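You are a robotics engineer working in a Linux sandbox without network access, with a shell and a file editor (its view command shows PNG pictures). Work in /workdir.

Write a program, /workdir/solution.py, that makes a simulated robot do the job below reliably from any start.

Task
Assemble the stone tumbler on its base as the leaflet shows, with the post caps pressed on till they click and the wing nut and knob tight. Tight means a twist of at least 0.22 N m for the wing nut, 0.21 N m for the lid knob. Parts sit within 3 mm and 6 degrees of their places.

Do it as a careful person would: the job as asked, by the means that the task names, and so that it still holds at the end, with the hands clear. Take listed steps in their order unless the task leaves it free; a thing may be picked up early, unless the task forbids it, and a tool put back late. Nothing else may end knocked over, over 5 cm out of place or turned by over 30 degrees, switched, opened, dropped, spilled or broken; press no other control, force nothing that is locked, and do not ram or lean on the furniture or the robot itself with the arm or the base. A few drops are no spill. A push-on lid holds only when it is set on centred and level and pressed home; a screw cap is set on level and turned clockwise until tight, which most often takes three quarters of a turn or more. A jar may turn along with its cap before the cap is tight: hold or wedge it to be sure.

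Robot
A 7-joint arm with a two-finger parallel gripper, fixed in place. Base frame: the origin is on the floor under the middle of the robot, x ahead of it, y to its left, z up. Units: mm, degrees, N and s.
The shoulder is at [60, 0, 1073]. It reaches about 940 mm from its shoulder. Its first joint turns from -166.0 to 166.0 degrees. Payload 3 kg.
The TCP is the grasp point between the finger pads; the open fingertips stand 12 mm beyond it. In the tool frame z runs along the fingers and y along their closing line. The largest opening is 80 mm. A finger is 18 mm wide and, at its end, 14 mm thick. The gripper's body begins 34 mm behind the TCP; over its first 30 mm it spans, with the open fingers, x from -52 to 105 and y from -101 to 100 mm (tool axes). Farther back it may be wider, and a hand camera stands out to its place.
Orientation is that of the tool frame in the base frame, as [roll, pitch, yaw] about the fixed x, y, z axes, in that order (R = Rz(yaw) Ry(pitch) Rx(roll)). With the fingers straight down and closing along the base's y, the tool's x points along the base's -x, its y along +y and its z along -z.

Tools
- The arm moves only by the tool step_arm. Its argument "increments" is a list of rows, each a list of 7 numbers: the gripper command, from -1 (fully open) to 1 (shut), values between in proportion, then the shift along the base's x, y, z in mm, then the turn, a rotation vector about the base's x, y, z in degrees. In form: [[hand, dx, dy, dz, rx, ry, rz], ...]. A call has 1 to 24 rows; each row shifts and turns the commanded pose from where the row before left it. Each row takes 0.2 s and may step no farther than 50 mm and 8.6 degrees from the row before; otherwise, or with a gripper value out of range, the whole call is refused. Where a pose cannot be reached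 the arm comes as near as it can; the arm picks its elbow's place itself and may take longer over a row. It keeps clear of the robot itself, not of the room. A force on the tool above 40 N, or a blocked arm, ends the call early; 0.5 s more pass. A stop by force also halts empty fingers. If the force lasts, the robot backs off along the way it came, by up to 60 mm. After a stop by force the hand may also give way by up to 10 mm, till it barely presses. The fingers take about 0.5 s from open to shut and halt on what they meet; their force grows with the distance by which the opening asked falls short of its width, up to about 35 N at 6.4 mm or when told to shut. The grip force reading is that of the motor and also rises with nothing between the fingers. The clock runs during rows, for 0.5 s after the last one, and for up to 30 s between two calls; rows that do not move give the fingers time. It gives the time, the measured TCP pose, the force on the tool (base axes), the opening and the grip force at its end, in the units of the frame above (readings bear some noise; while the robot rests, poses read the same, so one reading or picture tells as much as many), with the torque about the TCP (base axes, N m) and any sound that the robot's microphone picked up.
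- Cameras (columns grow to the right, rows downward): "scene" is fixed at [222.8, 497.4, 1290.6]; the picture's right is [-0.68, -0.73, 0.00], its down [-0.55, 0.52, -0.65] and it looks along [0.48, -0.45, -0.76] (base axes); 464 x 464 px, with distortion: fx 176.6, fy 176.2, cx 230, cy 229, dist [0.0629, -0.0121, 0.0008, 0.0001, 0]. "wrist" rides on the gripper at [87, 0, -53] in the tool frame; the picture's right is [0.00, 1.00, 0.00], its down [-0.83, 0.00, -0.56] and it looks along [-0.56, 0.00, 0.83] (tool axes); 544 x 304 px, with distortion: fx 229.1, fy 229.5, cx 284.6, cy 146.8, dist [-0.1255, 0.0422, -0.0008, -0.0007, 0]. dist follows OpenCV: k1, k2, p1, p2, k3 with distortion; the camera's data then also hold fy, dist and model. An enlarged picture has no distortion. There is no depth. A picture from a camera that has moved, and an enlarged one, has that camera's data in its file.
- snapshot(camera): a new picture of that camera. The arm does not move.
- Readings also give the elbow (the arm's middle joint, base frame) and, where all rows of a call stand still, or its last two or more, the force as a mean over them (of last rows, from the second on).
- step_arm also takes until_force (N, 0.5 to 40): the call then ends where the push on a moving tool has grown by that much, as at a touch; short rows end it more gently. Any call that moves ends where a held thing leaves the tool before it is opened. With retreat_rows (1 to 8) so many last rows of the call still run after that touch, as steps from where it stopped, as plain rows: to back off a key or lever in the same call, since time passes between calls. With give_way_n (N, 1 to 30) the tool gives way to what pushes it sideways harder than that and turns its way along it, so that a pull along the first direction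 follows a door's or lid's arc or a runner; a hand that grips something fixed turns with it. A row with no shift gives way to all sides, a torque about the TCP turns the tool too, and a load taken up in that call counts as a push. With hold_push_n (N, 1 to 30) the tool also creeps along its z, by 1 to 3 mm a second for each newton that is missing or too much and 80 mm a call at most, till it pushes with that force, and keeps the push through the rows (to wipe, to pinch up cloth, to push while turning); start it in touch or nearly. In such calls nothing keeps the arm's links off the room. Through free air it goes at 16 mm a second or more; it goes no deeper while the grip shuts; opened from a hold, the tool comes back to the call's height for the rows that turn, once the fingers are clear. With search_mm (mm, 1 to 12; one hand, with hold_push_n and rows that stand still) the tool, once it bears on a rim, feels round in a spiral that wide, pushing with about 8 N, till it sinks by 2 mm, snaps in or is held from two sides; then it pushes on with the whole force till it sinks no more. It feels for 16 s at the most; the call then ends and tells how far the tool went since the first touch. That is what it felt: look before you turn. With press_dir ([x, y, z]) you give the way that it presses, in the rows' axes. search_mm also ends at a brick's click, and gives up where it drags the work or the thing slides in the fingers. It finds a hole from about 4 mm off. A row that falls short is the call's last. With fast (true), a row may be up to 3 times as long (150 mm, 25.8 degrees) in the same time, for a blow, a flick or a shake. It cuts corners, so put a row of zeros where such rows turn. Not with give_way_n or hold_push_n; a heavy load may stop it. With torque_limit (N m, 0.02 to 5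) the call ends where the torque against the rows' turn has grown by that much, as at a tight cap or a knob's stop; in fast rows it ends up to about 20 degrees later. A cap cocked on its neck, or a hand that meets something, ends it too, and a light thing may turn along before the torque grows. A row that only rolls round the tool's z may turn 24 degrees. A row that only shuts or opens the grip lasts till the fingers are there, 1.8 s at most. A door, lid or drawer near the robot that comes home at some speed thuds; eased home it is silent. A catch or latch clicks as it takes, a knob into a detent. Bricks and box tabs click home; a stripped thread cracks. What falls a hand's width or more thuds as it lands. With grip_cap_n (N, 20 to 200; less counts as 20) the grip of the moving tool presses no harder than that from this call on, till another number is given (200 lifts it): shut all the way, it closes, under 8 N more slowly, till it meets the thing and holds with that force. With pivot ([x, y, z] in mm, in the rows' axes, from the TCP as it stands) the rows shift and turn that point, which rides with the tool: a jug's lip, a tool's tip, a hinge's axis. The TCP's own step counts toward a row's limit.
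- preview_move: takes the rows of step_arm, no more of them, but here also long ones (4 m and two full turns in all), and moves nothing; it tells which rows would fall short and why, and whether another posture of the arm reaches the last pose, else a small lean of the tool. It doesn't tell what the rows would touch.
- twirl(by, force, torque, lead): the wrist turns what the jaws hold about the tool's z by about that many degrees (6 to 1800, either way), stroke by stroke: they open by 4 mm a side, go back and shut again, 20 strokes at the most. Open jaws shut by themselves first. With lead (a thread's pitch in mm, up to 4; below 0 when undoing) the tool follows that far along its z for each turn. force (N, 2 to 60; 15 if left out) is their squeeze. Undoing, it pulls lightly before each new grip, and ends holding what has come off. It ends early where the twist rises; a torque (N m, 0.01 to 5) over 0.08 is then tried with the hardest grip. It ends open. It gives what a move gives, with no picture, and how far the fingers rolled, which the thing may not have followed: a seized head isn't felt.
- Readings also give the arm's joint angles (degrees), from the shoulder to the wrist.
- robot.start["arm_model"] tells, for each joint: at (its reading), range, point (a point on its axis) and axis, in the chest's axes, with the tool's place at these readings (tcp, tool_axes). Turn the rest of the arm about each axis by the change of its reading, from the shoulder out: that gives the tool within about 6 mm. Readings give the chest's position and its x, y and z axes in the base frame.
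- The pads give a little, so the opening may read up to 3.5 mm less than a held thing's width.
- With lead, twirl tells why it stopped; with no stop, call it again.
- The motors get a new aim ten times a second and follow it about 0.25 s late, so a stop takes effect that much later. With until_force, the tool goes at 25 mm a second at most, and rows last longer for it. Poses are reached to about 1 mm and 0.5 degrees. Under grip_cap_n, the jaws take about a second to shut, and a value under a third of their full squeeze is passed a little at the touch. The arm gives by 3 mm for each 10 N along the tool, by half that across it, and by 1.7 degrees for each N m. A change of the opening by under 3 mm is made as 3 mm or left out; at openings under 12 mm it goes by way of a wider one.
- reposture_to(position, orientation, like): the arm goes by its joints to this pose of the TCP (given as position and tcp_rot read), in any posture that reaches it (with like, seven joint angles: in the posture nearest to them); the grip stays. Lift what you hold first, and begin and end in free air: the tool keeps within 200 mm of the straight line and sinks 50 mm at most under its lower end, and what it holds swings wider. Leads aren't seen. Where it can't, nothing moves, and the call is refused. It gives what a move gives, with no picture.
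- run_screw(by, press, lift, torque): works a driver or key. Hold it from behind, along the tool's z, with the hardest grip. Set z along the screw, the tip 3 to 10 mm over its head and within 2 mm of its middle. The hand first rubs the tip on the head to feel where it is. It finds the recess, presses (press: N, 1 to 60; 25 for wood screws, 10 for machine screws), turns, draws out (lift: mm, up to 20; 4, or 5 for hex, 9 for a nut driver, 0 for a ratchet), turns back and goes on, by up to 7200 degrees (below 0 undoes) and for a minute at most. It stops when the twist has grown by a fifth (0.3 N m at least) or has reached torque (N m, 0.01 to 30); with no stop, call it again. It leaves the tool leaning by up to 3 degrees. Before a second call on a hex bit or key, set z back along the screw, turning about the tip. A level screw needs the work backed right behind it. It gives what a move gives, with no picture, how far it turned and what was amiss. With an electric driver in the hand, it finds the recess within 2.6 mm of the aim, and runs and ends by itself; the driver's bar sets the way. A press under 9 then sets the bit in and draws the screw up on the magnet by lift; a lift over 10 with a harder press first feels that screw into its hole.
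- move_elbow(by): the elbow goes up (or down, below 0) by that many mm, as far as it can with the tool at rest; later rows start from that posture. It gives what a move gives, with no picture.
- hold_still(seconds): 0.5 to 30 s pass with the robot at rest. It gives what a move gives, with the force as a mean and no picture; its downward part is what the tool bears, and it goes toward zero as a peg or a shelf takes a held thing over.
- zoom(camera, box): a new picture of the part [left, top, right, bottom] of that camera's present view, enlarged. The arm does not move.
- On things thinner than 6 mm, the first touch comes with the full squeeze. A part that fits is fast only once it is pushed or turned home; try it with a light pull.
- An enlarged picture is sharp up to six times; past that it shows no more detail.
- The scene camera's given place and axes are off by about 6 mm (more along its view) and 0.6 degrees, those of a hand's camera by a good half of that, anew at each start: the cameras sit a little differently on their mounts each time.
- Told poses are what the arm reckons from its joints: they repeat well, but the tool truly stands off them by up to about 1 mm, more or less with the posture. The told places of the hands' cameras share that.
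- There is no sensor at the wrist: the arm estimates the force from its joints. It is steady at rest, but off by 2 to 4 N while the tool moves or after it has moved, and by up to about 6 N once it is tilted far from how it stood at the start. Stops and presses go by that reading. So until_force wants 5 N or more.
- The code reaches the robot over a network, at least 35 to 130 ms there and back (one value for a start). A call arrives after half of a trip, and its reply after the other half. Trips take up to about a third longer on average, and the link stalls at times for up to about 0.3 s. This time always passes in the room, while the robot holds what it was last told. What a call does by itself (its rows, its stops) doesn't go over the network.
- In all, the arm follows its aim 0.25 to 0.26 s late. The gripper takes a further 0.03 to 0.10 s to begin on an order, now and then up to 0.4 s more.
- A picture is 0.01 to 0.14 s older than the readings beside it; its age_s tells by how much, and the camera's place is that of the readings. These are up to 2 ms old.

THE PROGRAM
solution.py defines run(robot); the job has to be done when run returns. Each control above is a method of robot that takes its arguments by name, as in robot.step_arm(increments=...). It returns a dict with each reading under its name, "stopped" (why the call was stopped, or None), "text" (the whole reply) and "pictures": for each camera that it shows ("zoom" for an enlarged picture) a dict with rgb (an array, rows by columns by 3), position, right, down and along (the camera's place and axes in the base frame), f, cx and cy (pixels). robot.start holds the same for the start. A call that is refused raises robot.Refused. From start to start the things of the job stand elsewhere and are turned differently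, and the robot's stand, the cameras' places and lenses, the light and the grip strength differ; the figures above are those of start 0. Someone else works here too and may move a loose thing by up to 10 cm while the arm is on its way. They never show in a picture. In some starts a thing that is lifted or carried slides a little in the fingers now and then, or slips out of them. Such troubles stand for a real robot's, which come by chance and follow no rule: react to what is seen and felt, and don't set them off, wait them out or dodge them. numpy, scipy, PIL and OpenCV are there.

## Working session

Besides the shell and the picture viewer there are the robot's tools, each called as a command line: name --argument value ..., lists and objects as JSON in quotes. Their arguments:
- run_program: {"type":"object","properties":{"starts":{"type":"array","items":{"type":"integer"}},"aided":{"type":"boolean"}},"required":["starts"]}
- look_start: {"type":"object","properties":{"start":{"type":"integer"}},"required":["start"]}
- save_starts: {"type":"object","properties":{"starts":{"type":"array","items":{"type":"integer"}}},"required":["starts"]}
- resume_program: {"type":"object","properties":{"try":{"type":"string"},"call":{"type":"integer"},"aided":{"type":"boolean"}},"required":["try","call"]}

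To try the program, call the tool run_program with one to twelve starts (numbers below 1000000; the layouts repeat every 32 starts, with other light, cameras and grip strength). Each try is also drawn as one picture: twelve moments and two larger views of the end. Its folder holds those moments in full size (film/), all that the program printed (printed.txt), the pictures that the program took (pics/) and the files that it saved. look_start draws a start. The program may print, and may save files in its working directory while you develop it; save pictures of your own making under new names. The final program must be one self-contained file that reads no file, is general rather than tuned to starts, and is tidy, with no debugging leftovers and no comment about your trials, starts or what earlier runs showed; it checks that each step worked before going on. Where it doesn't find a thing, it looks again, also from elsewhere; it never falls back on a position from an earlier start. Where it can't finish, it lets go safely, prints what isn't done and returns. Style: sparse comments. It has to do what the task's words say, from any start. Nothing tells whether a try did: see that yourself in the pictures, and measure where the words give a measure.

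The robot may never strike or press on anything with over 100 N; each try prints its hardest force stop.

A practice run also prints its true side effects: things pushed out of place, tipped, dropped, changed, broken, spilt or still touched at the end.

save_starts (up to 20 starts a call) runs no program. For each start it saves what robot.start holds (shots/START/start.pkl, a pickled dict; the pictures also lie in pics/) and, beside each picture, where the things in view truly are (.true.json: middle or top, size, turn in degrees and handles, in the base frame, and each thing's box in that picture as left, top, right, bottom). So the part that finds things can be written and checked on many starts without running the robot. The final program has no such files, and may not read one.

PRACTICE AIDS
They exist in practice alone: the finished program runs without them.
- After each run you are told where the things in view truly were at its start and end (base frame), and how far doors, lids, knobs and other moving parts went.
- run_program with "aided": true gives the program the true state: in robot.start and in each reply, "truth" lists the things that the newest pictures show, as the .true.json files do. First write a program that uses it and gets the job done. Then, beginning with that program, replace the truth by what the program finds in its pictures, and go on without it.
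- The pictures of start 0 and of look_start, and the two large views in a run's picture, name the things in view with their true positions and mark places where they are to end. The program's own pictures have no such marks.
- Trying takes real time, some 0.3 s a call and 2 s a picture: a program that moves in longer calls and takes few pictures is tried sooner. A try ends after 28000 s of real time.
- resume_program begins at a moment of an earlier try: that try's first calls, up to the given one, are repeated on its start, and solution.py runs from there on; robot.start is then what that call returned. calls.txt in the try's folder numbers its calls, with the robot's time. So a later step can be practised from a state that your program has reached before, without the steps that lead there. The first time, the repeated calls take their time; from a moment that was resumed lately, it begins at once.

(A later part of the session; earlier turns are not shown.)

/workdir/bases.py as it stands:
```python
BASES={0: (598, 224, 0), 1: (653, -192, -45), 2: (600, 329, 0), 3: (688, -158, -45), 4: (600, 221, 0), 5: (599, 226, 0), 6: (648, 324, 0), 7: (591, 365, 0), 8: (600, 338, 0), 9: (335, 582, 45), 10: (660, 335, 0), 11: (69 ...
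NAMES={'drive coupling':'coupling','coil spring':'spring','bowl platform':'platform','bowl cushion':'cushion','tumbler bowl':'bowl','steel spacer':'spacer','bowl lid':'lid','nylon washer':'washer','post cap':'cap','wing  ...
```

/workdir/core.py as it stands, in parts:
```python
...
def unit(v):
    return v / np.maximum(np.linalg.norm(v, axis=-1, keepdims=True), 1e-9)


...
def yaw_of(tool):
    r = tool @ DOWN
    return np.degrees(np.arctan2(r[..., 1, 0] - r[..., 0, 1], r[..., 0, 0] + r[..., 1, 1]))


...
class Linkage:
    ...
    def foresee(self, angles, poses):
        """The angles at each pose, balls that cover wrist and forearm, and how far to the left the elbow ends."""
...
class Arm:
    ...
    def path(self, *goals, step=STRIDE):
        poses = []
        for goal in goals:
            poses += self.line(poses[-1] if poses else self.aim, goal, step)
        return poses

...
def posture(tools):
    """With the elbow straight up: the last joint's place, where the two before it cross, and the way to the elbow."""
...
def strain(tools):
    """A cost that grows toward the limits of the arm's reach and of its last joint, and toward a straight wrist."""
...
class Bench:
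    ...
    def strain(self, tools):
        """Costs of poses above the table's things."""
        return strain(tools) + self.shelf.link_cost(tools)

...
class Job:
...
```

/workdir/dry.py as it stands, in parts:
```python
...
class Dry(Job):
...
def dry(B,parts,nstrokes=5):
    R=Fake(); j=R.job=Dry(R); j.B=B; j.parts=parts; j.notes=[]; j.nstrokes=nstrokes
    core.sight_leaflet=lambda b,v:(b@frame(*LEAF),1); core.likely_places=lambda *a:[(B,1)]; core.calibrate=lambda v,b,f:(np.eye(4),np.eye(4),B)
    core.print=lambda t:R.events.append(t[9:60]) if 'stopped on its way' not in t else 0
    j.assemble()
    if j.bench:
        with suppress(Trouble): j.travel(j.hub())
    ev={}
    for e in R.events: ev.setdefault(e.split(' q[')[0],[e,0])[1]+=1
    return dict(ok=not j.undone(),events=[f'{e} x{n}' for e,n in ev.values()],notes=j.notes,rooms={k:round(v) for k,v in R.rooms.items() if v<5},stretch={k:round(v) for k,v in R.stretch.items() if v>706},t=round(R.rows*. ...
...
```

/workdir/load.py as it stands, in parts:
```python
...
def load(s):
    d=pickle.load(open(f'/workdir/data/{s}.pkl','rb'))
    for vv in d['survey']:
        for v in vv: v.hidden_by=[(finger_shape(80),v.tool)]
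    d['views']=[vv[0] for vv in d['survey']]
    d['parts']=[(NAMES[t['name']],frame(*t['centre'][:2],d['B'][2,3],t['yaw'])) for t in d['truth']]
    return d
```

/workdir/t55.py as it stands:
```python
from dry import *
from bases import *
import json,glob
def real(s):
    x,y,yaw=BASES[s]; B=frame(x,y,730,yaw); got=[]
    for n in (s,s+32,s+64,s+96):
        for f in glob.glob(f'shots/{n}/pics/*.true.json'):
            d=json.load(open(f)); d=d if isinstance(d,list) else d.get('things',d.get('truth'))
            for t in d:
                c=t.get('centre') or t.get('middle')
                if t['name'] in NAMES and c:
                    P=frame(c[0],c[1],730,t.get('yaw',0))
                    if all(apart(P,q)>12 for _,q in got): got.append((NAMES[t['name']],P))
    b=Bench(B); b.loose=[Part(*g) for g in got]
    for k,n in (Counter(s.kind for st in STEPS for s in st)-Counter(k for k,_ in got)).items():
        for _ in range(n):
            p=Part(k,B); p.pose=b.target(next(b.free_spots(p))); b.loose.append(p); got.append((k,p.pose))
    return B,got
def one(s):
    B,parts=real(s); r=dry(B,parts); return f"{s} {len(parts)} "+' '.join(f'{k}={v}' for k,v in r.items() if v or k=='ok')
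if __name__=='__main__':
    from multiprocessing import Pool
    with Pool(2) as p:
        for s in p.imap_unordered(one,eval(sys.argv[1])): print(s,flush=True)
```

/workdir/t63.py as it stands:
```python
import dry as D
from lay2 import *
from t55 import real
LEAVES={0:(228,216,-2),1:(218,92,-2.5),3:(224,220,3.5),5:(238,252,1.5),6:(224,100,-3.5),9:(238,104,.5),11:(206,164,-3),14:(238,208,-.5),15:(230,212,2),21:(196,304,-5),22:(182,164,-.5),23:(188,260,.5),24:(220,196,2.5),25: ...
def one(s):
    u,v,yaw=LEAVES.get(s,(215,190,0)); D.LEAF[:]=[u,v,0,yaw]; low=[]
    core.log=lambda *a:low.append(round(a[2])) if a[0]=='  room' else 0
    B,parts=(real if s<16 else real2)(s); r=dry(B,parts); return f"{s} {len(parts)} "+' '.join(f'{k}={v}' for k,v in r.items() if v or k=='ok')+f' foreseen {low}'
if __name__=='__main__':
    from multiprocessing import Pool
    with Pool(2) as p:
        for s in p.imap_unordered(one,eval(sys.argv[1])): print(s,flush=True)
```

```bash
cd /workdir; python3 - <<'E'
import pickle
s=pickle.load(open('shots/0/start.pkl','rb')); print(s['arm_model']['range'])
E
cat > t64.py <<'E'
import dry as D
from lay2 import *
from t55 import real
t=Dry.take
def take(s,g):
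    s.last=g.part.kind
    if s.last=='washer':
        tool=g.part.pose@g.tool; l,w,f=posture(tool[None]); side=unit(w-l)
        print('TAKE',g.part.kind,round(g.cost,1),yaw_of(tool).round(),'tilt',np.degrees(np.arccos(-tool[2,2])).round(),'bend',np.degrees(np.arctan2((f*side).sum(1),-(f*tool[None][:,:3,2]).sum(1))),strain(tool[None]))
    core.log=(lambda *a:print(*a) if a[0]=='  swing' else 0) if s.last=='washer' else (lambda *a:0)
    t(s,g)
Dry.take=take
ap=Job.approach
def approach(s,g):
    ap(s,g)
    if g.part.kind=='washer':
        tool=g.part.pose@g.tool; print(s.arm.angles.round(), s.arm.linkage.foresee(s.arm.angles,s.arm.path(tool))[0].round(),s.arm.linkage.foresee(s.arm.angles,s.arm.path(tool,step=4))[0][-1].round())
Job.approach=approach
B,parts=real(0); print(dry(B,parts))
E
python3 t64.py
```

```text
[[-164.0, 164.0], [-99.0, 99.0], [-164.0, 164.0], [6.0, 174.0], [-164.0, 164.0], [-33.0, 179.0], [-209.0, 119.0]]
TAKE washer 6.3 -9.0 tilt 20.0 bend [-16.9] [4.]
  swing 2 15.365120772087156 3.1008530238640066 [[ 54. -12. -34. 148.  20.  33. -77.]] [ 54. -12. -34. 148.  20.  33. -77.]
  swing 0 3.0724404139332933 3.0724404139332933 [] [ 16. -12.  10. 152. -23.  24.  54.]
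[ 13.  20.   5. 141. -87.  10. 112.] [[  14.   25.    4.  138.  -96.   10.  119.]
 [  13.   30.    5.  135. -103.   12.  119.]] [   7.   30.   11.  135. -104.   14.  119.]
TAKE washer 6.3 31.0 tilt 20.0 bend [-21.4] [4.]
  swing 1 1.268107647614964 0.04047827474018306 [[   8.   -4.   10.  138.   25.   53. -120.]] [   8.   -4.   10.  138.   25.   53. -120.]
[ 15.  21.   8. 154.  -0. -14.  -9.] [[ 16.  27.   7. 152.   0. -18.  -9.]
 [ 17.  32.   6. 150.   0. -21. -10.]] [ 17.  32.   6. 150.   0. -21. -10.]
{'ok': True, 'events': ['OUT take r462 z767 q[ 11.  26.   7. 138. -98.  12. 119.] x1', 'OUT take r462 z760 q[   7.   28.   11.  137. -100.   13.  119.] x1', 'something is in the way of the fingers at the washe x1'], 'notes': [], 'rooms': {}, 'stretch': {}, 't': 609}
```

```bash
cd /workdir; python3 t59.py 2>&1 | tail -12; sed -i 's/core.likely_places=lambda \*a:\[(B,1)\]; core.calibrate/core.likely_places=lambda *a:[(B,1)]; core.calibrate/' dry.py; awk 'length>120' final.py; cp final.py vers/v4.py; cp final.py solution.py; python3 -c "import solution"; python3 -m pyflakes final.py 2>&1 | head
```

```text
  File "/workdir/t59.py", line 23, in <module>
    j.approach(g); print(R.q.round(),R.events,R.rooms)
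    ~~~~~~~~~~^^^
  File "/workdir/core.py", line 1615, in approach
    self.travel(raised(part.pose @ grasp.tool, height), down=height)
    ~~~~~~~~~~~^^^^^^^^^^^^^^^^^^^^^^^^^^^^^^^^^^^^^^^^^^^^^^^^^^^^^
  File "/workdir/core.py", line 1381, in travel
    arm.go(*route[:-rest])
    ~~~~~~^^^^^^^^^^^^^^^^
  File "/workdir/core.py", line 621, in go
    raise Trouble(f'the arm stopped on its way: {self.stopped}')
core.Trouble: the arm stopped on its way: out of reach
python3.13: No module named pyflakes
```

run_program --starts '[26,27,28]'

```text
start 26: the program ran to its end; ended at 1335 s after 698 calls; force stops 0; side effects: none; picture: runs/069_start26/film.png
truly, at the start (base frame, mm): drive coupling middle [391.0, 120.0, 746.0], turned -141.0 degrees; coil spring middle [283.0, 234.0, 747.0], turned 18.0 degrees; coil spring middle [589.0, 370.0, 747.0], turned 42.0 degrees; coil spring middle [583.0, 112.0, 747.0], turned 170.0 degrees; coil spring middle [317.0, -20.0, 747.0], turned 98.0 degrees; bowl platform middle [532.0, -46.0, 794.0], turned -169.0 degrees; bowl cushion middle [629.0, 216.0, 735.0], turned -56.0 degrees; tumbler bowl middle [558.0, 578.0, 767.0], turned -175.0 degrees; steel spacer middle [388.0, -33.0, 735.0], turned -64.0 degrees; bowl lid middle [372.0, 431.0, 744.0], turned -90.0 degrees; nylon washer middle [324.0, 224.0, 735.0], turned -101.0 degrees; post cap middle [527.0, 84.0, 740.0], turned 44.0 degrees; post cap middle [368.0, 569.0, 740.0], turned 62.0 degrees; post cap middle [374.0, 225.0, 740.0], turned -3.0 degrees; post cap middle [268.0, 423.0, 740.0], turned -25.0 degrees; wing nut middle [348.0, 306.0, 739.0], turned -18.0 degrees
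truly, at the end (base frame, mm): coil spring middle [549.0, 174.0, 797.0], turned 26.0 degrees; bowl platform middle [498.0, 225.0, 878.0], turned -179.0 degrees; tumbler bowl middle [497.0, 225.0, 866.0], turned 140.0 degrees; bowl lid middle [498.0, 225.0, 912.0], turned -88.0 degrees; nylon washer middle [498.0, 225.0, 931.0], turned -58.0 degrees; post cap middle [548.0, 175.0, 829.0], turned 44.0 degrees; post cap middle [448.0, 175.0, 829.0], turned -3.0 degrees; lid knob middle [498.0, 225.0, 945.0], turned -74.0 degrees
The tumbler is assembled.

start 27: the program ran to its end; ended at 1351 s after 712 calls; force stops 0; side effects: none; picture: runs/069_start27/film.png
truly, at the start (base frame, mm): drive coupling middle [539.0, 325.0, 746.0], turned -90.0 degrees; coil spring middle [803.0, 163.0, 747.0], turned 1.0 degrees; coil spring middle [803.0, 312.0, 747.0], turned -80.0 degrees; coil spring middle [532.0, 410.0, 747.0], turned -169.0 degrees; coil spring middle [490.0, 92.0, 747.0], turned 16.0 degrees; bowl platform middle [783.0, 33.0, 794.0], turned -85.0 degrees; bowl cushion middle [590.0, 6.0, 735.0], turned -112.0 degrees; tumbler bowl middle [765.0, 461.0, 767.0], turned -170.0 degrees; steel spacer middle [521.0, 230.0, 735.0], turned -42.0 degrees; bowl lid middle [580.0, 604.0, 744.0], turned 5.0 degrees; nylon washer middle [468.0, 182.0, 735.0], turned -131.0 degrees; post cap middle [606.0, 163.0, 740.0], turned 56.0 degrees; post cap middle [448.0, 16.0, 740.0], turned -65.0 degrees; post cap middle [746.0, 149.0, 740.0], turned -77.0 degrees; post cap middle [469.0, 354.0, 740.0], turned -74.0 degrees; wing nut middle [589.0, 113.0, 739.0], turned -12.0 degrees
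truly, at the end (base frame, mm): coil spring middle [749.0, 225.0, 797.0], turned -168.0 degrees; coil spring middle [648.0, 223.0, 797.0], turned 16.0 degrees; bowl platform middle [698.0, 275.0, 878.0], turned -89.0 degrees; tumbler bowl middle [698.0, 275.0, 866.0], turned 179.0 degrees; bowl lid middle [698.0, 275.0, 912.0], turned 8.0 degrees; nylon washer middle [698.0, 274.0, 931.0], turned -119.0 degrees; post cap middle [648.0, 225.0, 829.0], turned -55.0 degrees; post cap middle [748.0, 225.0, 829.0], turned -78.0 degrees; post cap middle [648.0, 325.0, 829.0], turned -73.0 degrees; lid knob middle [698.0, 275.0, 945.0], turned -65.0 degrees
The tumbler is assembled.

start 28: the program ran to its end; ended at 1336 s after 719 calls; force stops 0; side effects: none; picture: runs/069_start28/film.png
truly, at the start (base frame, mm): drive coupling middle [410.0, 316.0, 746.0], turned 141.0 degrees; coil spring middle [463.0, 361.0, 747.0], turned 129.0 degrees; coil spring middle [593.0, 379.0, 747.0], turned -127.0 degrees; coil spring middle [707.0, 318.0, 747.0], turned -68.0 degrees; coil spring middle [464.0, 456.0, 747.0], turned 97.0 degrees; bowl platform middle [619.0, 115.0, 794.0], turned -170.0 degrees; bowl cushion middle [469.0, 124.0, 735.0], turned 141.0 degrees; tumbler bowl middle [589.0, 510.0, 767.0], turned 112.0 degrees; steel spacer middle [400.0, 30.0, 735.0], turned -67.0 degrees; bowl lid middle [381.0, 565.0, 744.0], turned -1.0 degrees; nylon washer middle [335.0, 293.0, 735.0], turned -41.0 degrees; post cap middle [674.0, 275.0, 740.0], turned -89.0 degrees; post cap middle [356.0, 153.0, 740.0], turned 167.0 degrees; post cap middle [407.0, 403.0, 740.0], turned 93.0 degrees; post cap middle [346.0, 383.0, 740.0], turned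 38.0 degrees; wing nut middle [409.0, 211.0, 739.0], turned -40.0 degrees
truly, at the end (base frame, mm): coil spring middle [498.0, 223.0, 797.0], turned 130.0 degrees; coil spring middle [599.0, 325.0, 797.0], turned -127.0 degrees; coil spring middle [498.0, 327.0, 797.0], turned -64.0 degrees; coil spring middle [600.0, 225.0, 797.0], turned 97.0 degrees; bowl platform middle [548.0, 275.0, 878.0], turned 179.0 degrees; tumbler bowl middle [548.0, 274.0, 866.0], turned 106.0 degrees; bowl lid middle [548.0, 275.0, 912.0], turned -2.0 degrees; nylon washer middle [548.0, 275.0, 931.0], turned -32.0 degrees; post cap middle [598.0, 225.0, 830.0], turned -129.0 degrees; post cap middle [498.0, 225.0, 829.0], turned -58.0 degrees; post cap middle [498.0, 325.0, 829.0], turned 93.0 degrees; post cap middle [598.0, 325.0, 829.0], turned 37.0 degrees; lid knob middle [548.0, 275.0, 945.0], turned 98.0 degrees
The tumbler is assembled.
```

```bash
cd /workdir; cat endview.py; python3 endview.py 069; for s in 26 27 28; do grep -c . runs/069_start$s/calls.txt; grep -i -E "snap|pop|thud|crack|torque asked" runs/069_start$s/calls.txt | cut -c1-200 | head -12; done
```

```text
import sys,glob
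from PIL import Image
ds=[d for a in sys.argv[1:] for d in sorted(glob.glob(f'runs/{a}*'))]
W=Image.new('RGB',(1280+700,400*len(ds)))
for i,d in enumerate(ds):
    W.paste(Image.open(d+'/film.png').crop((0,600,1280,1000)),(0,400*i))
    W.paste(Image.open(max(glob.glob(d+'/pics/*_zoom.png'),key=lambda f:int(f.split('/')[-1].split('_')[0]))).convert('RGB').resize((700,391)),(1280,400*i))
W.save('v.png')
698
7 12.2 s snapshot
26 61.1 s snapshot
28 63.9 s snapshot
30 66.7 s snapshot
32 69.5 s snapshot
35 76.5 s snapshot
37 79.5 s snapshot
39 82.5 s snapshot
41 85.3 s snapshot
712
5 9.4 s snapshot
24 60.5 s snapshot
26 63.2 s snapshot
28 65.9 s snapshot
30 68.9 s snapshot
33 76.0 s snapshot
35 78.8 s snapshot
37 81.5 s snapshot
39 84.1 s snapshot
719
7 12.2 s snapshot
26 62.3 s snapshot
28 65.0 s snapshot
30 67.9 s snapshot
32 70.8 s snapshot
35 77.7 s snapshot
37 80.4 s snapshot
39 83.1 s snapshot
41 85.8 s snapshot
```

View /workdir/v.png

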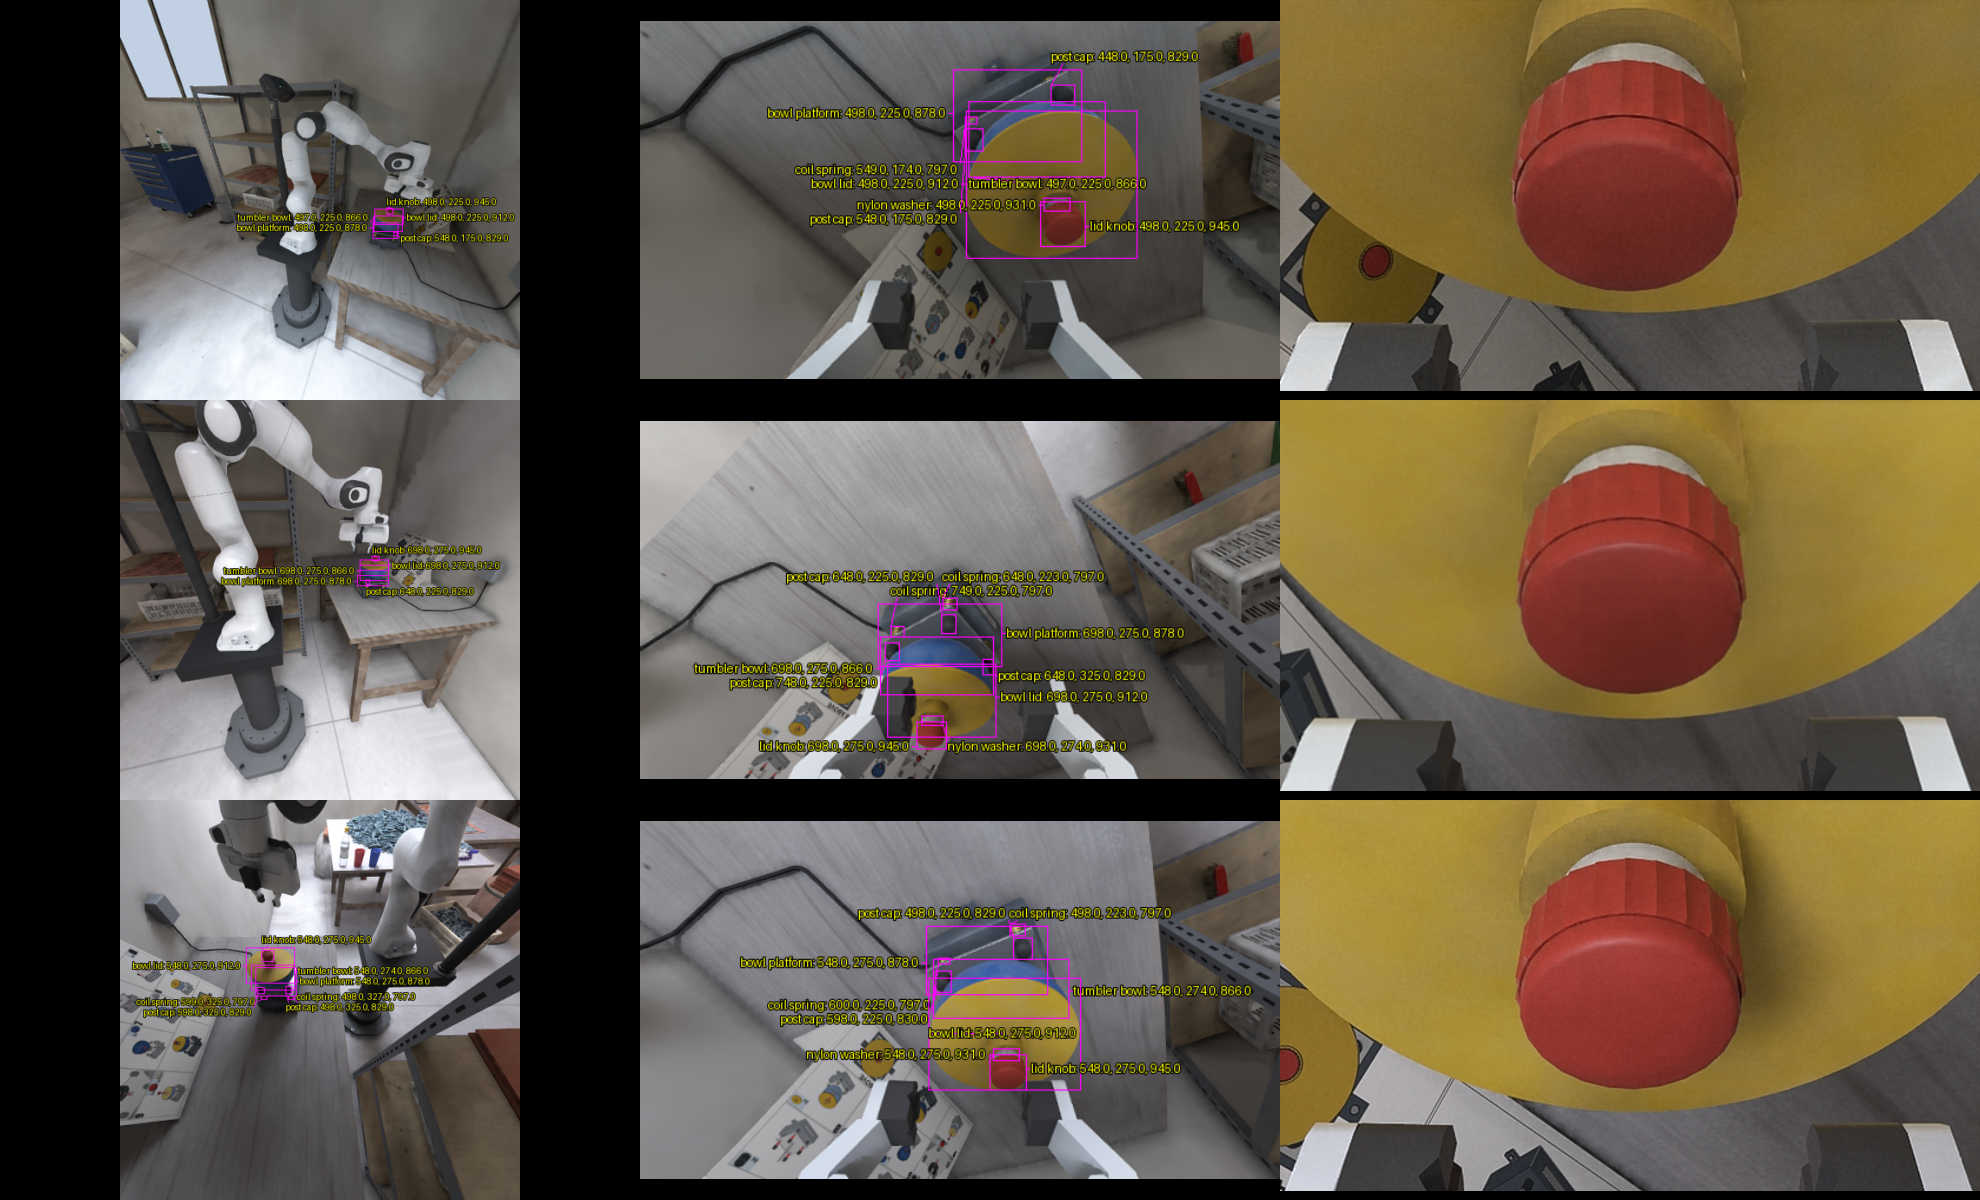

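```bash
cd /workdir; for f in runs/*/log.txt; do n=$(grep -c '^GRASP' $f); grep -H -B0 -E '^   ! .*(left|lost|slip|thud)' $f | cut -c1-230 | sed "s/^/[$n] /"; done | head -50; grep -H . runs/0[5-6]*/printed.txt | grep -v assembled | cut -c1-160 | head -60
```

```text
[14] runs/027_start5/log.txt:   ! 52 step_arm stopped in row 5: the held thing left the tool; the commanded pose is now the measured one  [775.1, 211.1, 857.4] []
[8] runs/031_start13/log.txt:   ! 306 step_arm stopped in row 8: the held thing left the tool; the commanded pose is now the measured one  [666.2, 505.9, 966.8] []
[20] runs/033_start13/log.txt:   ! 434 step_arm stopped in row 4: the held thing left the tool; the commanded pose is now the measured one  [566.9, -92.2, 821.8] []
[20] --
[20] runs/033_start13/log.txt:   ! 661 step_arm stopped in row 1: the held thing left the tool; the commanded pose is now the measured one pop [669.8, 273.8, 898.3] []
[11] runs/037_start0/log.txt:   ! 92 step_arm stopped in row 4: the held thing left the tool; the commanded pose is now the measured one  [459.7, 329.7, 844.9] []
[11] --
[11] runs/037_start0/log.txt:   ! 229 step_arm stopped in row 13: the held thing left the tool; the commanded pose is now the measured one thud [529.6, 148.2, 977.2] []
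[21] runs/042_start14/log.txt:   ! 691 step_arm stopped in row 6: the held thing left the tool; the commanded pose is now the measured one  [415.5, 586.8, 923.0] [92.7, 41.1, -42.0, 92.7, 31.4, 58.3, -59.9] []
[21] runs/043_start15/log.txt:   ! 65 step_arm stopped in row 4: the held thing left the tool; the commanded pose is now the measured one  [561.4, 131.0, 854.0] [4.4, 16.6, 9.7, 133.8, -5.6, 29.9, -68.8] []
[9] runs/049_start1/log.txt:   ! 165 step_arm stopped in row 6: the held thing left the tool; the commanded pose is now the measured one  [766.9, -142.8, 954.9] [-150.4, -64.3, 122.1, 64.6, 11.6, 80.6, -79.0] []
[6] runs/050_start47/log.txt:   ! 113 step_arm stopped in row 5: the held thing left the tool; the commanded pose is now the measured one  [566.6, 34.2, 888.5] [-2.7, 10.5, 6.4, 135.8, -2.0, 33.9, -44.6] []
[6] --
[6] runs/050_start47/log.txt:   ! 185 step_arm stopped in row 7: the held thing left the tool; the commanded pose is now the measured one  [821.4, 136.7, 905.1] [-23.5, 58.4, 50.6, 76.4, -53.9, 56.1, -143.9] []
[20] runs/052_start35/log.txt:   ! 191 step_arm stopped in row 10: the held thing left the tool; the commanded pose is now the measured one thud [685.6, -286.4, 978.0] [-51.5, 41.2, 35.3, 78.1, -15.6, 76.6, -135.3] []
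runs/050_start47/printed.txt:Setback: the arm stopped on its way: stopped in row 5: the held thing left the tool; the commanded pose is now the measured one.
runs/050_start47/printed.txt:Setback: the arm stopped on its way: stopped in row 7: the held thing left the tool; the commanded pose is now the measured one.
runs/050_start47/printed.txt:Setback: there is no room to grip the lying spring.
runs/050_start47/printed.txt:Setback: there is no room to grip the lying spring.
runs/050_start47/printed.txt:Setback: there is no room to grip the lying spring.
runs/050_start47/printed.txt:Setback: there is no room to grip the lying spring.
runs/050_start47/printed.txt:Setback: there is no room to grip the lying spring.
runs/050_start47/printed.txt:Setback: there is no room to grip the lying spring.
runs/050_start47/printed.txt:Setback: there is no room to grip the lying spring.
runs/050_start47/printed.txt:Not done: fit the spring; fit the spring; fit the platform; fit the cap; fit the cap; fit the cap; fit the cap; fit the cushion; fi
runs/051_start47/printed.txt:Setback: the spring is not where it was seen.
runs/051_start47/printed.txt:Setback: the spring had fallen over.
runs/052_start35/printed.txt:Setback: the arm stopped on its way: stopped in row 10: the held thing left the tool; the commanded pose is now the measured one.
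runs/052_start35/printed.txt:Setback: the cap had fallen over.
runs/053_start43/printed.txt:  ~~~~~~^^^^^^^^^^^^^^^^^^^^^^^^^^^^^^^^^^^^^^^^^^^^^^^^^^^^^^^^^^^^^^^^^^^^^^^^^^^^^^^^^^^^^^^^^^^^^^^
runs/053_start43/printed.txt:                       yaw + s * wrap(az - yaw), s * tilt) for s in np.linspace(0, 1, 6)], rest=4)
runs/053_start43/printed.txt:                       ^^^^^^^^^^^^^^^^^^^^^^^^^^^^^^^^^^^^^^^^^^^^^^^^^^^^^^^^^^^^^^^^^^^^^^^^^^^
runs/053_start43/printed.txt:  File "/workdir/core.py", line 621, in go
runs/053_start43/printed.txt:    raise Trouble(f'the arm stopped on its way: {self.stopped}')
runs/053_start43/printed.txt:core.Trouble: the arm stopped on its way: stopped in row 4: the force on the tool passed its limit at 40 N (the readings are from a
runs/056_start39/printed.txt:Traceback (most recent call last):
runs/056_start39/printed.txt:  File "/workdir/devrun.py", line 31, in run
runs/056_start39/printed.txt:    try: (main or core.run)(Spy(robot))
runs/056_start39/printed.txt:         ~~~~~~~~~~~~~~~~~~^^^^^^^^^^^^
runs/056_start39/printed.txt:  File "/workdir/exp.py", line 5, in main
runs/056_start39/printed.txt:    job=Job(robot); log('base',untwist(job.find_base()),job.arm.reply['t'],job.arm.angles)
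runs/056_start39/printed.txt:                                       ~~~~~~~~~~~~~^^
runs/056_start39/printed.txt:  File "/workdir/core.py", line 1393, in find_base
runs/056_start39/printed.txt:    raise Trouble('the base is nowhere to be seen')
runs/056_start39/printed.txt:core.Trouble: the base is nowhere to be seen
runs/058_start39/printed.txt:Setback: something is in the way of the fingers at the cap.
runs/059_start16/printed.txt:Setback: the fingers did not close on the spring.
runs/060_start16/printed.txt:{'stopped': None, 'text': "t: 191.9\nposition: [429.9, 430.3, 758.6]\ntcp_rot: [179.8, 0.1, -90.2]\nft_force: [-0.3, -0.5, -0.3]\nm
runs/061_start16/printed.txt:{'stopped': 'stopped in row 1: the force on the tool passed its limit at 40 N (the readings are from after the stop); the commanded
runs/062_start18/printed.txt:Setback: the arm stopped on its way: out of reach, approached as far as the arm can.
runs/062_start18/printed.txt:Setback: the arm stopped on its way: out of reach, approached as far as the arm can.
runs/062_start18/printed.txt:Setback: the arm stopped on its way: out of reach, approached as far as the arm can.
runs/062_start18/printed.txt:Setback: the arm stopped on its way: out of reach, approached as far as the arm can.
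runs/062_start18/printed.txt:Setback: the arm stopped on its way: out of reach, approached as far as the arm can.
runs/062_start18/printed.txt:Setback: the arm stopped on its way: out of reach, approached as far as the arm can.
runs/062_start18/printed.txt:Setback: the arm stopped on its way: out of reach, approached as far as the arm can.
runs/062_start18/printed.txt:Setback: the arm stopped on its way: out of reach, approached as far as the arm can.
runs/062_start18/printed.txt:Not done: fit the spring; fit the spring; fit the spring; fit the spring; fit the coupling; fit the platform; fit the cap; fit the 
runs/064_start19/printed.txt:Setback: the arm stopped on its way: stopped in row 7: the held thing left the tool; the commanded pose is now the measured one.
runs/064_start20/printed.txt:Setback: the arm stopped on its way: stopped in row 7: the held thing left the tool; the commanded pose is now the measured one.
runs/064_start20/printed.txt:Setback: the spring slipped out of the fingers.
runs/064_start20/printed.txt:Setback: no spring is to be had.
runs/064_start20/printed.txt:Setback: no spring is to be had.
runs/064_start20/printed.txt:Setback: the arm stopped on its way: stopped in row 6: the held thing left the tool; the commanded pose is now the measured one.
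runs/064_start20/printed.txt:Setback: no spring is to be had.
runs/064_start20/printed.txt:Setback: no spring is to be had.
runs/064_start20/printed.txt:Setback: no spring is to be had.
runs/064_start20/printed.txt:Not done: fit the spring; fit the platform; fit the cap; fit the cap; fit the cap; fit the cap; fit the cushion; fit the bowl; fit 
runs/065_start20/printed.txt:Setback: the spring had fallen over.
runs/065_start20/printed.txt:Setback: the knob had fallen over.
runs/065_start20/printed.txt:Setback: the knob had fallen over.
runs/065_start20/printed.txt:Setback: the knob had fallen over.
runs/065_start20/printed.txt:Setback: the washer is not where it was seen.
runs/066_start21/printed.txt:Setback: the arm stopped on its way: stopped in row 5: the held thing left the tool; the commanded pose is now the measured one.
runs/066_start21/printed.txt:Setback: the arm stopped on its way: stopped in row 10: the held thing left the tool; the commanded pose is now the measured one.
```

run_program --starts '[29,30,31]'

```text
start 29: the program ran to its end; ended at 1496 s after 771 calls; force stops 0; side effects: none; picture: runs/070_start29/film.png
truly, at the start (base frame, mm): drive coupling middle [371.0, 7.0, 746.0], turned -130.0 degrees; coil spring middle [567.0, 125.0, 747.0], turned 54.0 degrees; coil spring middle [411.0, 243.0, 747.0], turned 15.0 degrees; coil spring middle [408.0, 442.0, 747.0], turned 166.0 degrees; coil spring middle [421.0, 29.0, 747.0], turned -176.0 degrees; bowl platform middle [634.0, -1.0, 794.0], turned 172.0 degrees; bowl cushion middle [698.0, 286.0, 735.0], turned -84.0 degrees; tumbler bowl middle [632.0, 483.0, 767.0], turned 149.0 degrees; steel spacer middle [345.0, 365.0, 735.0], turned -59.0 degrees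; bowl lid middle [409.0, 579.0, 744.0], turned 62.0 degrees; nylon washer middle [518.0, -30.0, 735.0], turned 84.0 degrees; post cap middle [430.0, 391.0, 740.0], turned -112.0 degrees; post cap middle [430.0, 318.0, 740.0], turned -18.0 degrees; post cap middle [476.0, 380.0, 740.0], turned -59.0 degrees; post cap middle [704.0, 217.0, 740.0], turned -92.0 degrees; wing nut middle [473.0, 436.0, 739.0], turned -18.0 degrees
truly, at the end (base frame, mm): coil spring middle [599.0, 327.0, 797.0], turned 17.0 degrees; coil spring middle [498.0, 224.0, 797.0], turned 123.0 degrees; coil spring middle [599.0, 224.0, 797.0], turned -173.0 degrees; bowl platform middle [548.0, 275.0, 878.0], turned 179.0 degrees; tumbler bowl middle [549.0, 275.0, 866.0], turned -56.0 degrees; bowl lid middle [548.0, 275.0, 912.0], turned 62.0 degrees; nylon washer middle [548.0, 275.0, 931.0], turned 85.0 degrees; post cap middle [498.0, 325.0, 829.0], turned -122.0 degrees; post cap middle [498.0, 225.0, 829.0], turned -3.0 degrees; post cap middle [598.0, 225.0, 829.0], turned -98.0 degrees; post cap middle [598.0, 325.0, 829.0], turned -112.0 degrees; lid knob middle [548.0, 275.0, 945.0], turned -38.0 degrees
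Setback: the spring slid in the fingers.
Setback: the washer slid in the fingers.
The tumbler is assembled.

start 30: the program ran to its end; ended at 1712 s after 896 calls; force stops 0; side effects: none; picture: runs/070_start30/film.png
truly, at the start (base frame, mm): drive coupling middle [466.0, 244.0, 746.0], turned 8.0 degrees; coil spring middle [484.0, 41.0, 747.0], turned 72.0 degrees; coil spring middle [604.0, -65.0, 747.0], turned -60.0 degrees; coil spring middle [771.0, 222.0, 747.0], turned -174.0 degrees; coil spring middle [831.0, 143.0, 747.0], turned -85.0 degrees; bowl platform middle [725.0, -39.0, 794.0], turned -113.0 degrees; bowl cushion middle [579.0, 96.0, 735.0], turned 104.0 degrees; tumbler bowl middle [731.0, 476.0, 767.0], turned -19.0 degrees; steel spacer middle [504.0, -98.0, 735.0], turned 137.0 degrees; bowl lid middle [514.0, 522.0, 744.0], turned 11.0 degrees; nylon washer middle [524.0, -7.0, 735.0], turned -44.0 degrees; post cap middle [828.0, 224.0, 740.0], turned 43.0 degrees; post cap middle [541.0, 209.0, 740.0], turned -61.0 degrees; post cap middle [425.0, 78.0, 740.0], turned -22.0 degrees; post cap middle [429.0, -94.0, 740.0], turned -92.0 degrees; wing nut middle [526.0, 308.0, 739.0], turned -74.0 degrees
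truly, at the end (base frame, mm): coil spring middle [597.0, 175.0, 797.0], turned 76.0 degrees; coil spring middle [699.0, 175.0, 797.0], turned -61.0 degrees; bowl platform middle [648.0, 225.0, 878.0], turned -89.0 degrees; tumbler bowl middle [648.0, 225.0, 866.0], turned -22.0 degrees; bowl lid middle [648.0, 225.0, 912.0], turned 14.0 degrees; nylon washer middle [648.0, 225.0, 931.0], turned -31.0 degrees; post cap middle [598.0, 175.0, 829.0], turned -37.0 degrees; post cap middle [698.0, 175.0, 830.0], turned -32.0 degrees; lid knob middle [648.0, 225.0, 945.0], turned -34.0 degrees
Setback: the arm stopped on its way: stopped in row 5: the held thing left the tool; the commanded pose is now the measured one.
Setback: the cap had fallen over.
Setback: the arm stopped on its way: stopped in row 16: the held thing left the tool; the commanded pose is now the measured one.
The tumbler is assembled.

start 31: the program ran to its end; ended at 1416 s after 745 calls; force stops 0; side effects: none; picture: runs/070_start31/film.png
truly, at the start (base frame, mm): drive coupling middle [491.0, 206.0, 746.0], turned -112.0 degrees; coil spring middle [460.0, 338.0, 747.0], turned 45.0 degrees; coil spring middle [372.0, 337.0, 747.0], turned -129.0 degrees; coil spring middle [730.0, 290.0, 747.0], turned 8.0 degrees; coil spring middle [512.0, 131.0, 747.0], turned -135.0 degrees; bowl platform middle [648.0, 66.0, 794.0], turned 101.0 degrees; bowl cushion middle [660.0, 195.0, 735.0], turned 98.0 degrees; tumbler bowl middle [633.0, 569.0, 767.0], turned -100.0 degrees; steel spacer middle [417.0, 215.0, 735.0], turned 150.0 degrees; bowl lid middle [416.0, 553.0, 744.0], turned -170.0 degrees; nylon washer middle [461.0, 267.0, 735.0], turned -3.0 degrees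; post cap middle [481.0, 397.0, 740.0], turned 109.0 degrees; post cap middle [728.0, 434.0, 740.0], turned 151.0 degrees; post cap middle [720.0, 331.0, 740.0], turned 10.0 degrees; wing nut middle [552.0, 198.0, 739.0], turned -179.0 degrees; lid knob middle [437.0, 92.0, 739.0], turned 122.0 degrees
truly, at the end (base frame, mm): coil spring middle [649.0, 275.0, 797.0], turned 46.0 degrees; coil spring middle [547.0, 274.0, 797.0], turned -136.0 degrees; bowl platform middle [598.0, 325.0, 878.0], turned 91.0 degrees; tumbler bowl middle [598.0, 325.0, 866.0], turned -102.0 degrees; bowl lid middle [598.0, 324.0, 912.0], turned -167.0 degrees; nylon washer middle [597.0, 325.0, 931.0], turned -12.0 degrees; post cap middle [548.0, 375.0, 829.0], turned 109.0 degrees; post cap middle [648.0, 275.0, 829.0], turned -21.0 degrees; post cap middle [548.0, 275.0, 829.0], turned -39.0 degrees; lid knob middle [598.0, 325.0, 945.0], turned 93.0 degrees
The tumbler is assembled.
```

```bash
cd /workdir; python3 endview.py 070; cat exp2.py; cat exp3.py; cat t51.py
```

```text
import core, devrun, pickle
from core import *
from devrun import log
class Stop(Exception): pass
def resumed(robot):
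    r=robot.hold_still(seconds=0.5); r['pictures']=robot.snapshot(camera='wrist')['pictures']; r['arm_model']=pickle.load(open('/workdir/shots/15/start.pkl','rb'))['arm_model']; robot.start=r
    mount,offset,B=pickle.load(open('/workdir/cal.pkl','rb'))
    job=Job(robot); a=job.arm; a.grip=1-a.gap/40; a.adjust(mount,offset); job.bench=Bench(B); return job
def main(robot):
    job=resumed(robot); b=job.bench
    b.loose=[Part(f,p) for f,p in pickle.load(open('/workdir/s20a.pkl','rb'))[1]]
    for s in [s for s in b.steps[0] if s.at!=(50,-50)]:
        p=next(p for p in b.loose if p.kind==s.kind); p.seat=s; p.pose=b.target(s); b.note(p)
    b.loose=[p for p in b.loose if p.kind!='spring']
    job.disturbed=True; state=[0]; ng=b.next_grasp
    def next_grasp():
        g=ng()
        if g.seat.guide and g.part.kind!='spring':
            if state[0]: raise Stop
            state[0]=1; return b.righting(next(p for p in b.loose if p.kind=='knob'))
        return g
    b.next_grasp=next_grasp
    try: job.assemble()
    except Stop: pass
    job.travel(job.hub())
def run(robot): devrun.run(robot,main)
import core, devrun, pickle
from core import *
from devrun import log
from exp2 import resumed
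def main(robot):
    log(robot.start['text'])
    job=resumed(robot); a=job.arm; B=job.bench.base
    def st():
        balls=a.linkage.foresee(a.angles,[a.pose@inv(a.offset)])[1]; P=a.linkage.place(a.angles)[1]
        log(a.angles,a.point,a.force,a.stopped,'elbow',apply(inv(B),np.array(a.reply['elbow'])).round()); log(apply(inv(B),P).round().tolist()); log(apply(inv(B),balls).round().tolist())
    st(); robot.snapshot(camera='scene')
    a.use('move_elbow',by=300); st(); robot.snapshot(camera='scene')
def run(robot): devrun.run(robot,main)
from off import *
import off
keepcal=[]; oc=off.calibrate
def cal(*a): r=oc(*a); keepcal.append(r); return r
off.calibrate=cal
B,view,ws=off.setup(sys.argv[1] if (sys:=__import__('sys')) else 0); pickle.dump(keepcal[0],open('cal.pkl','wb')); print([untwist(x) for x in keepcal[0]])
```

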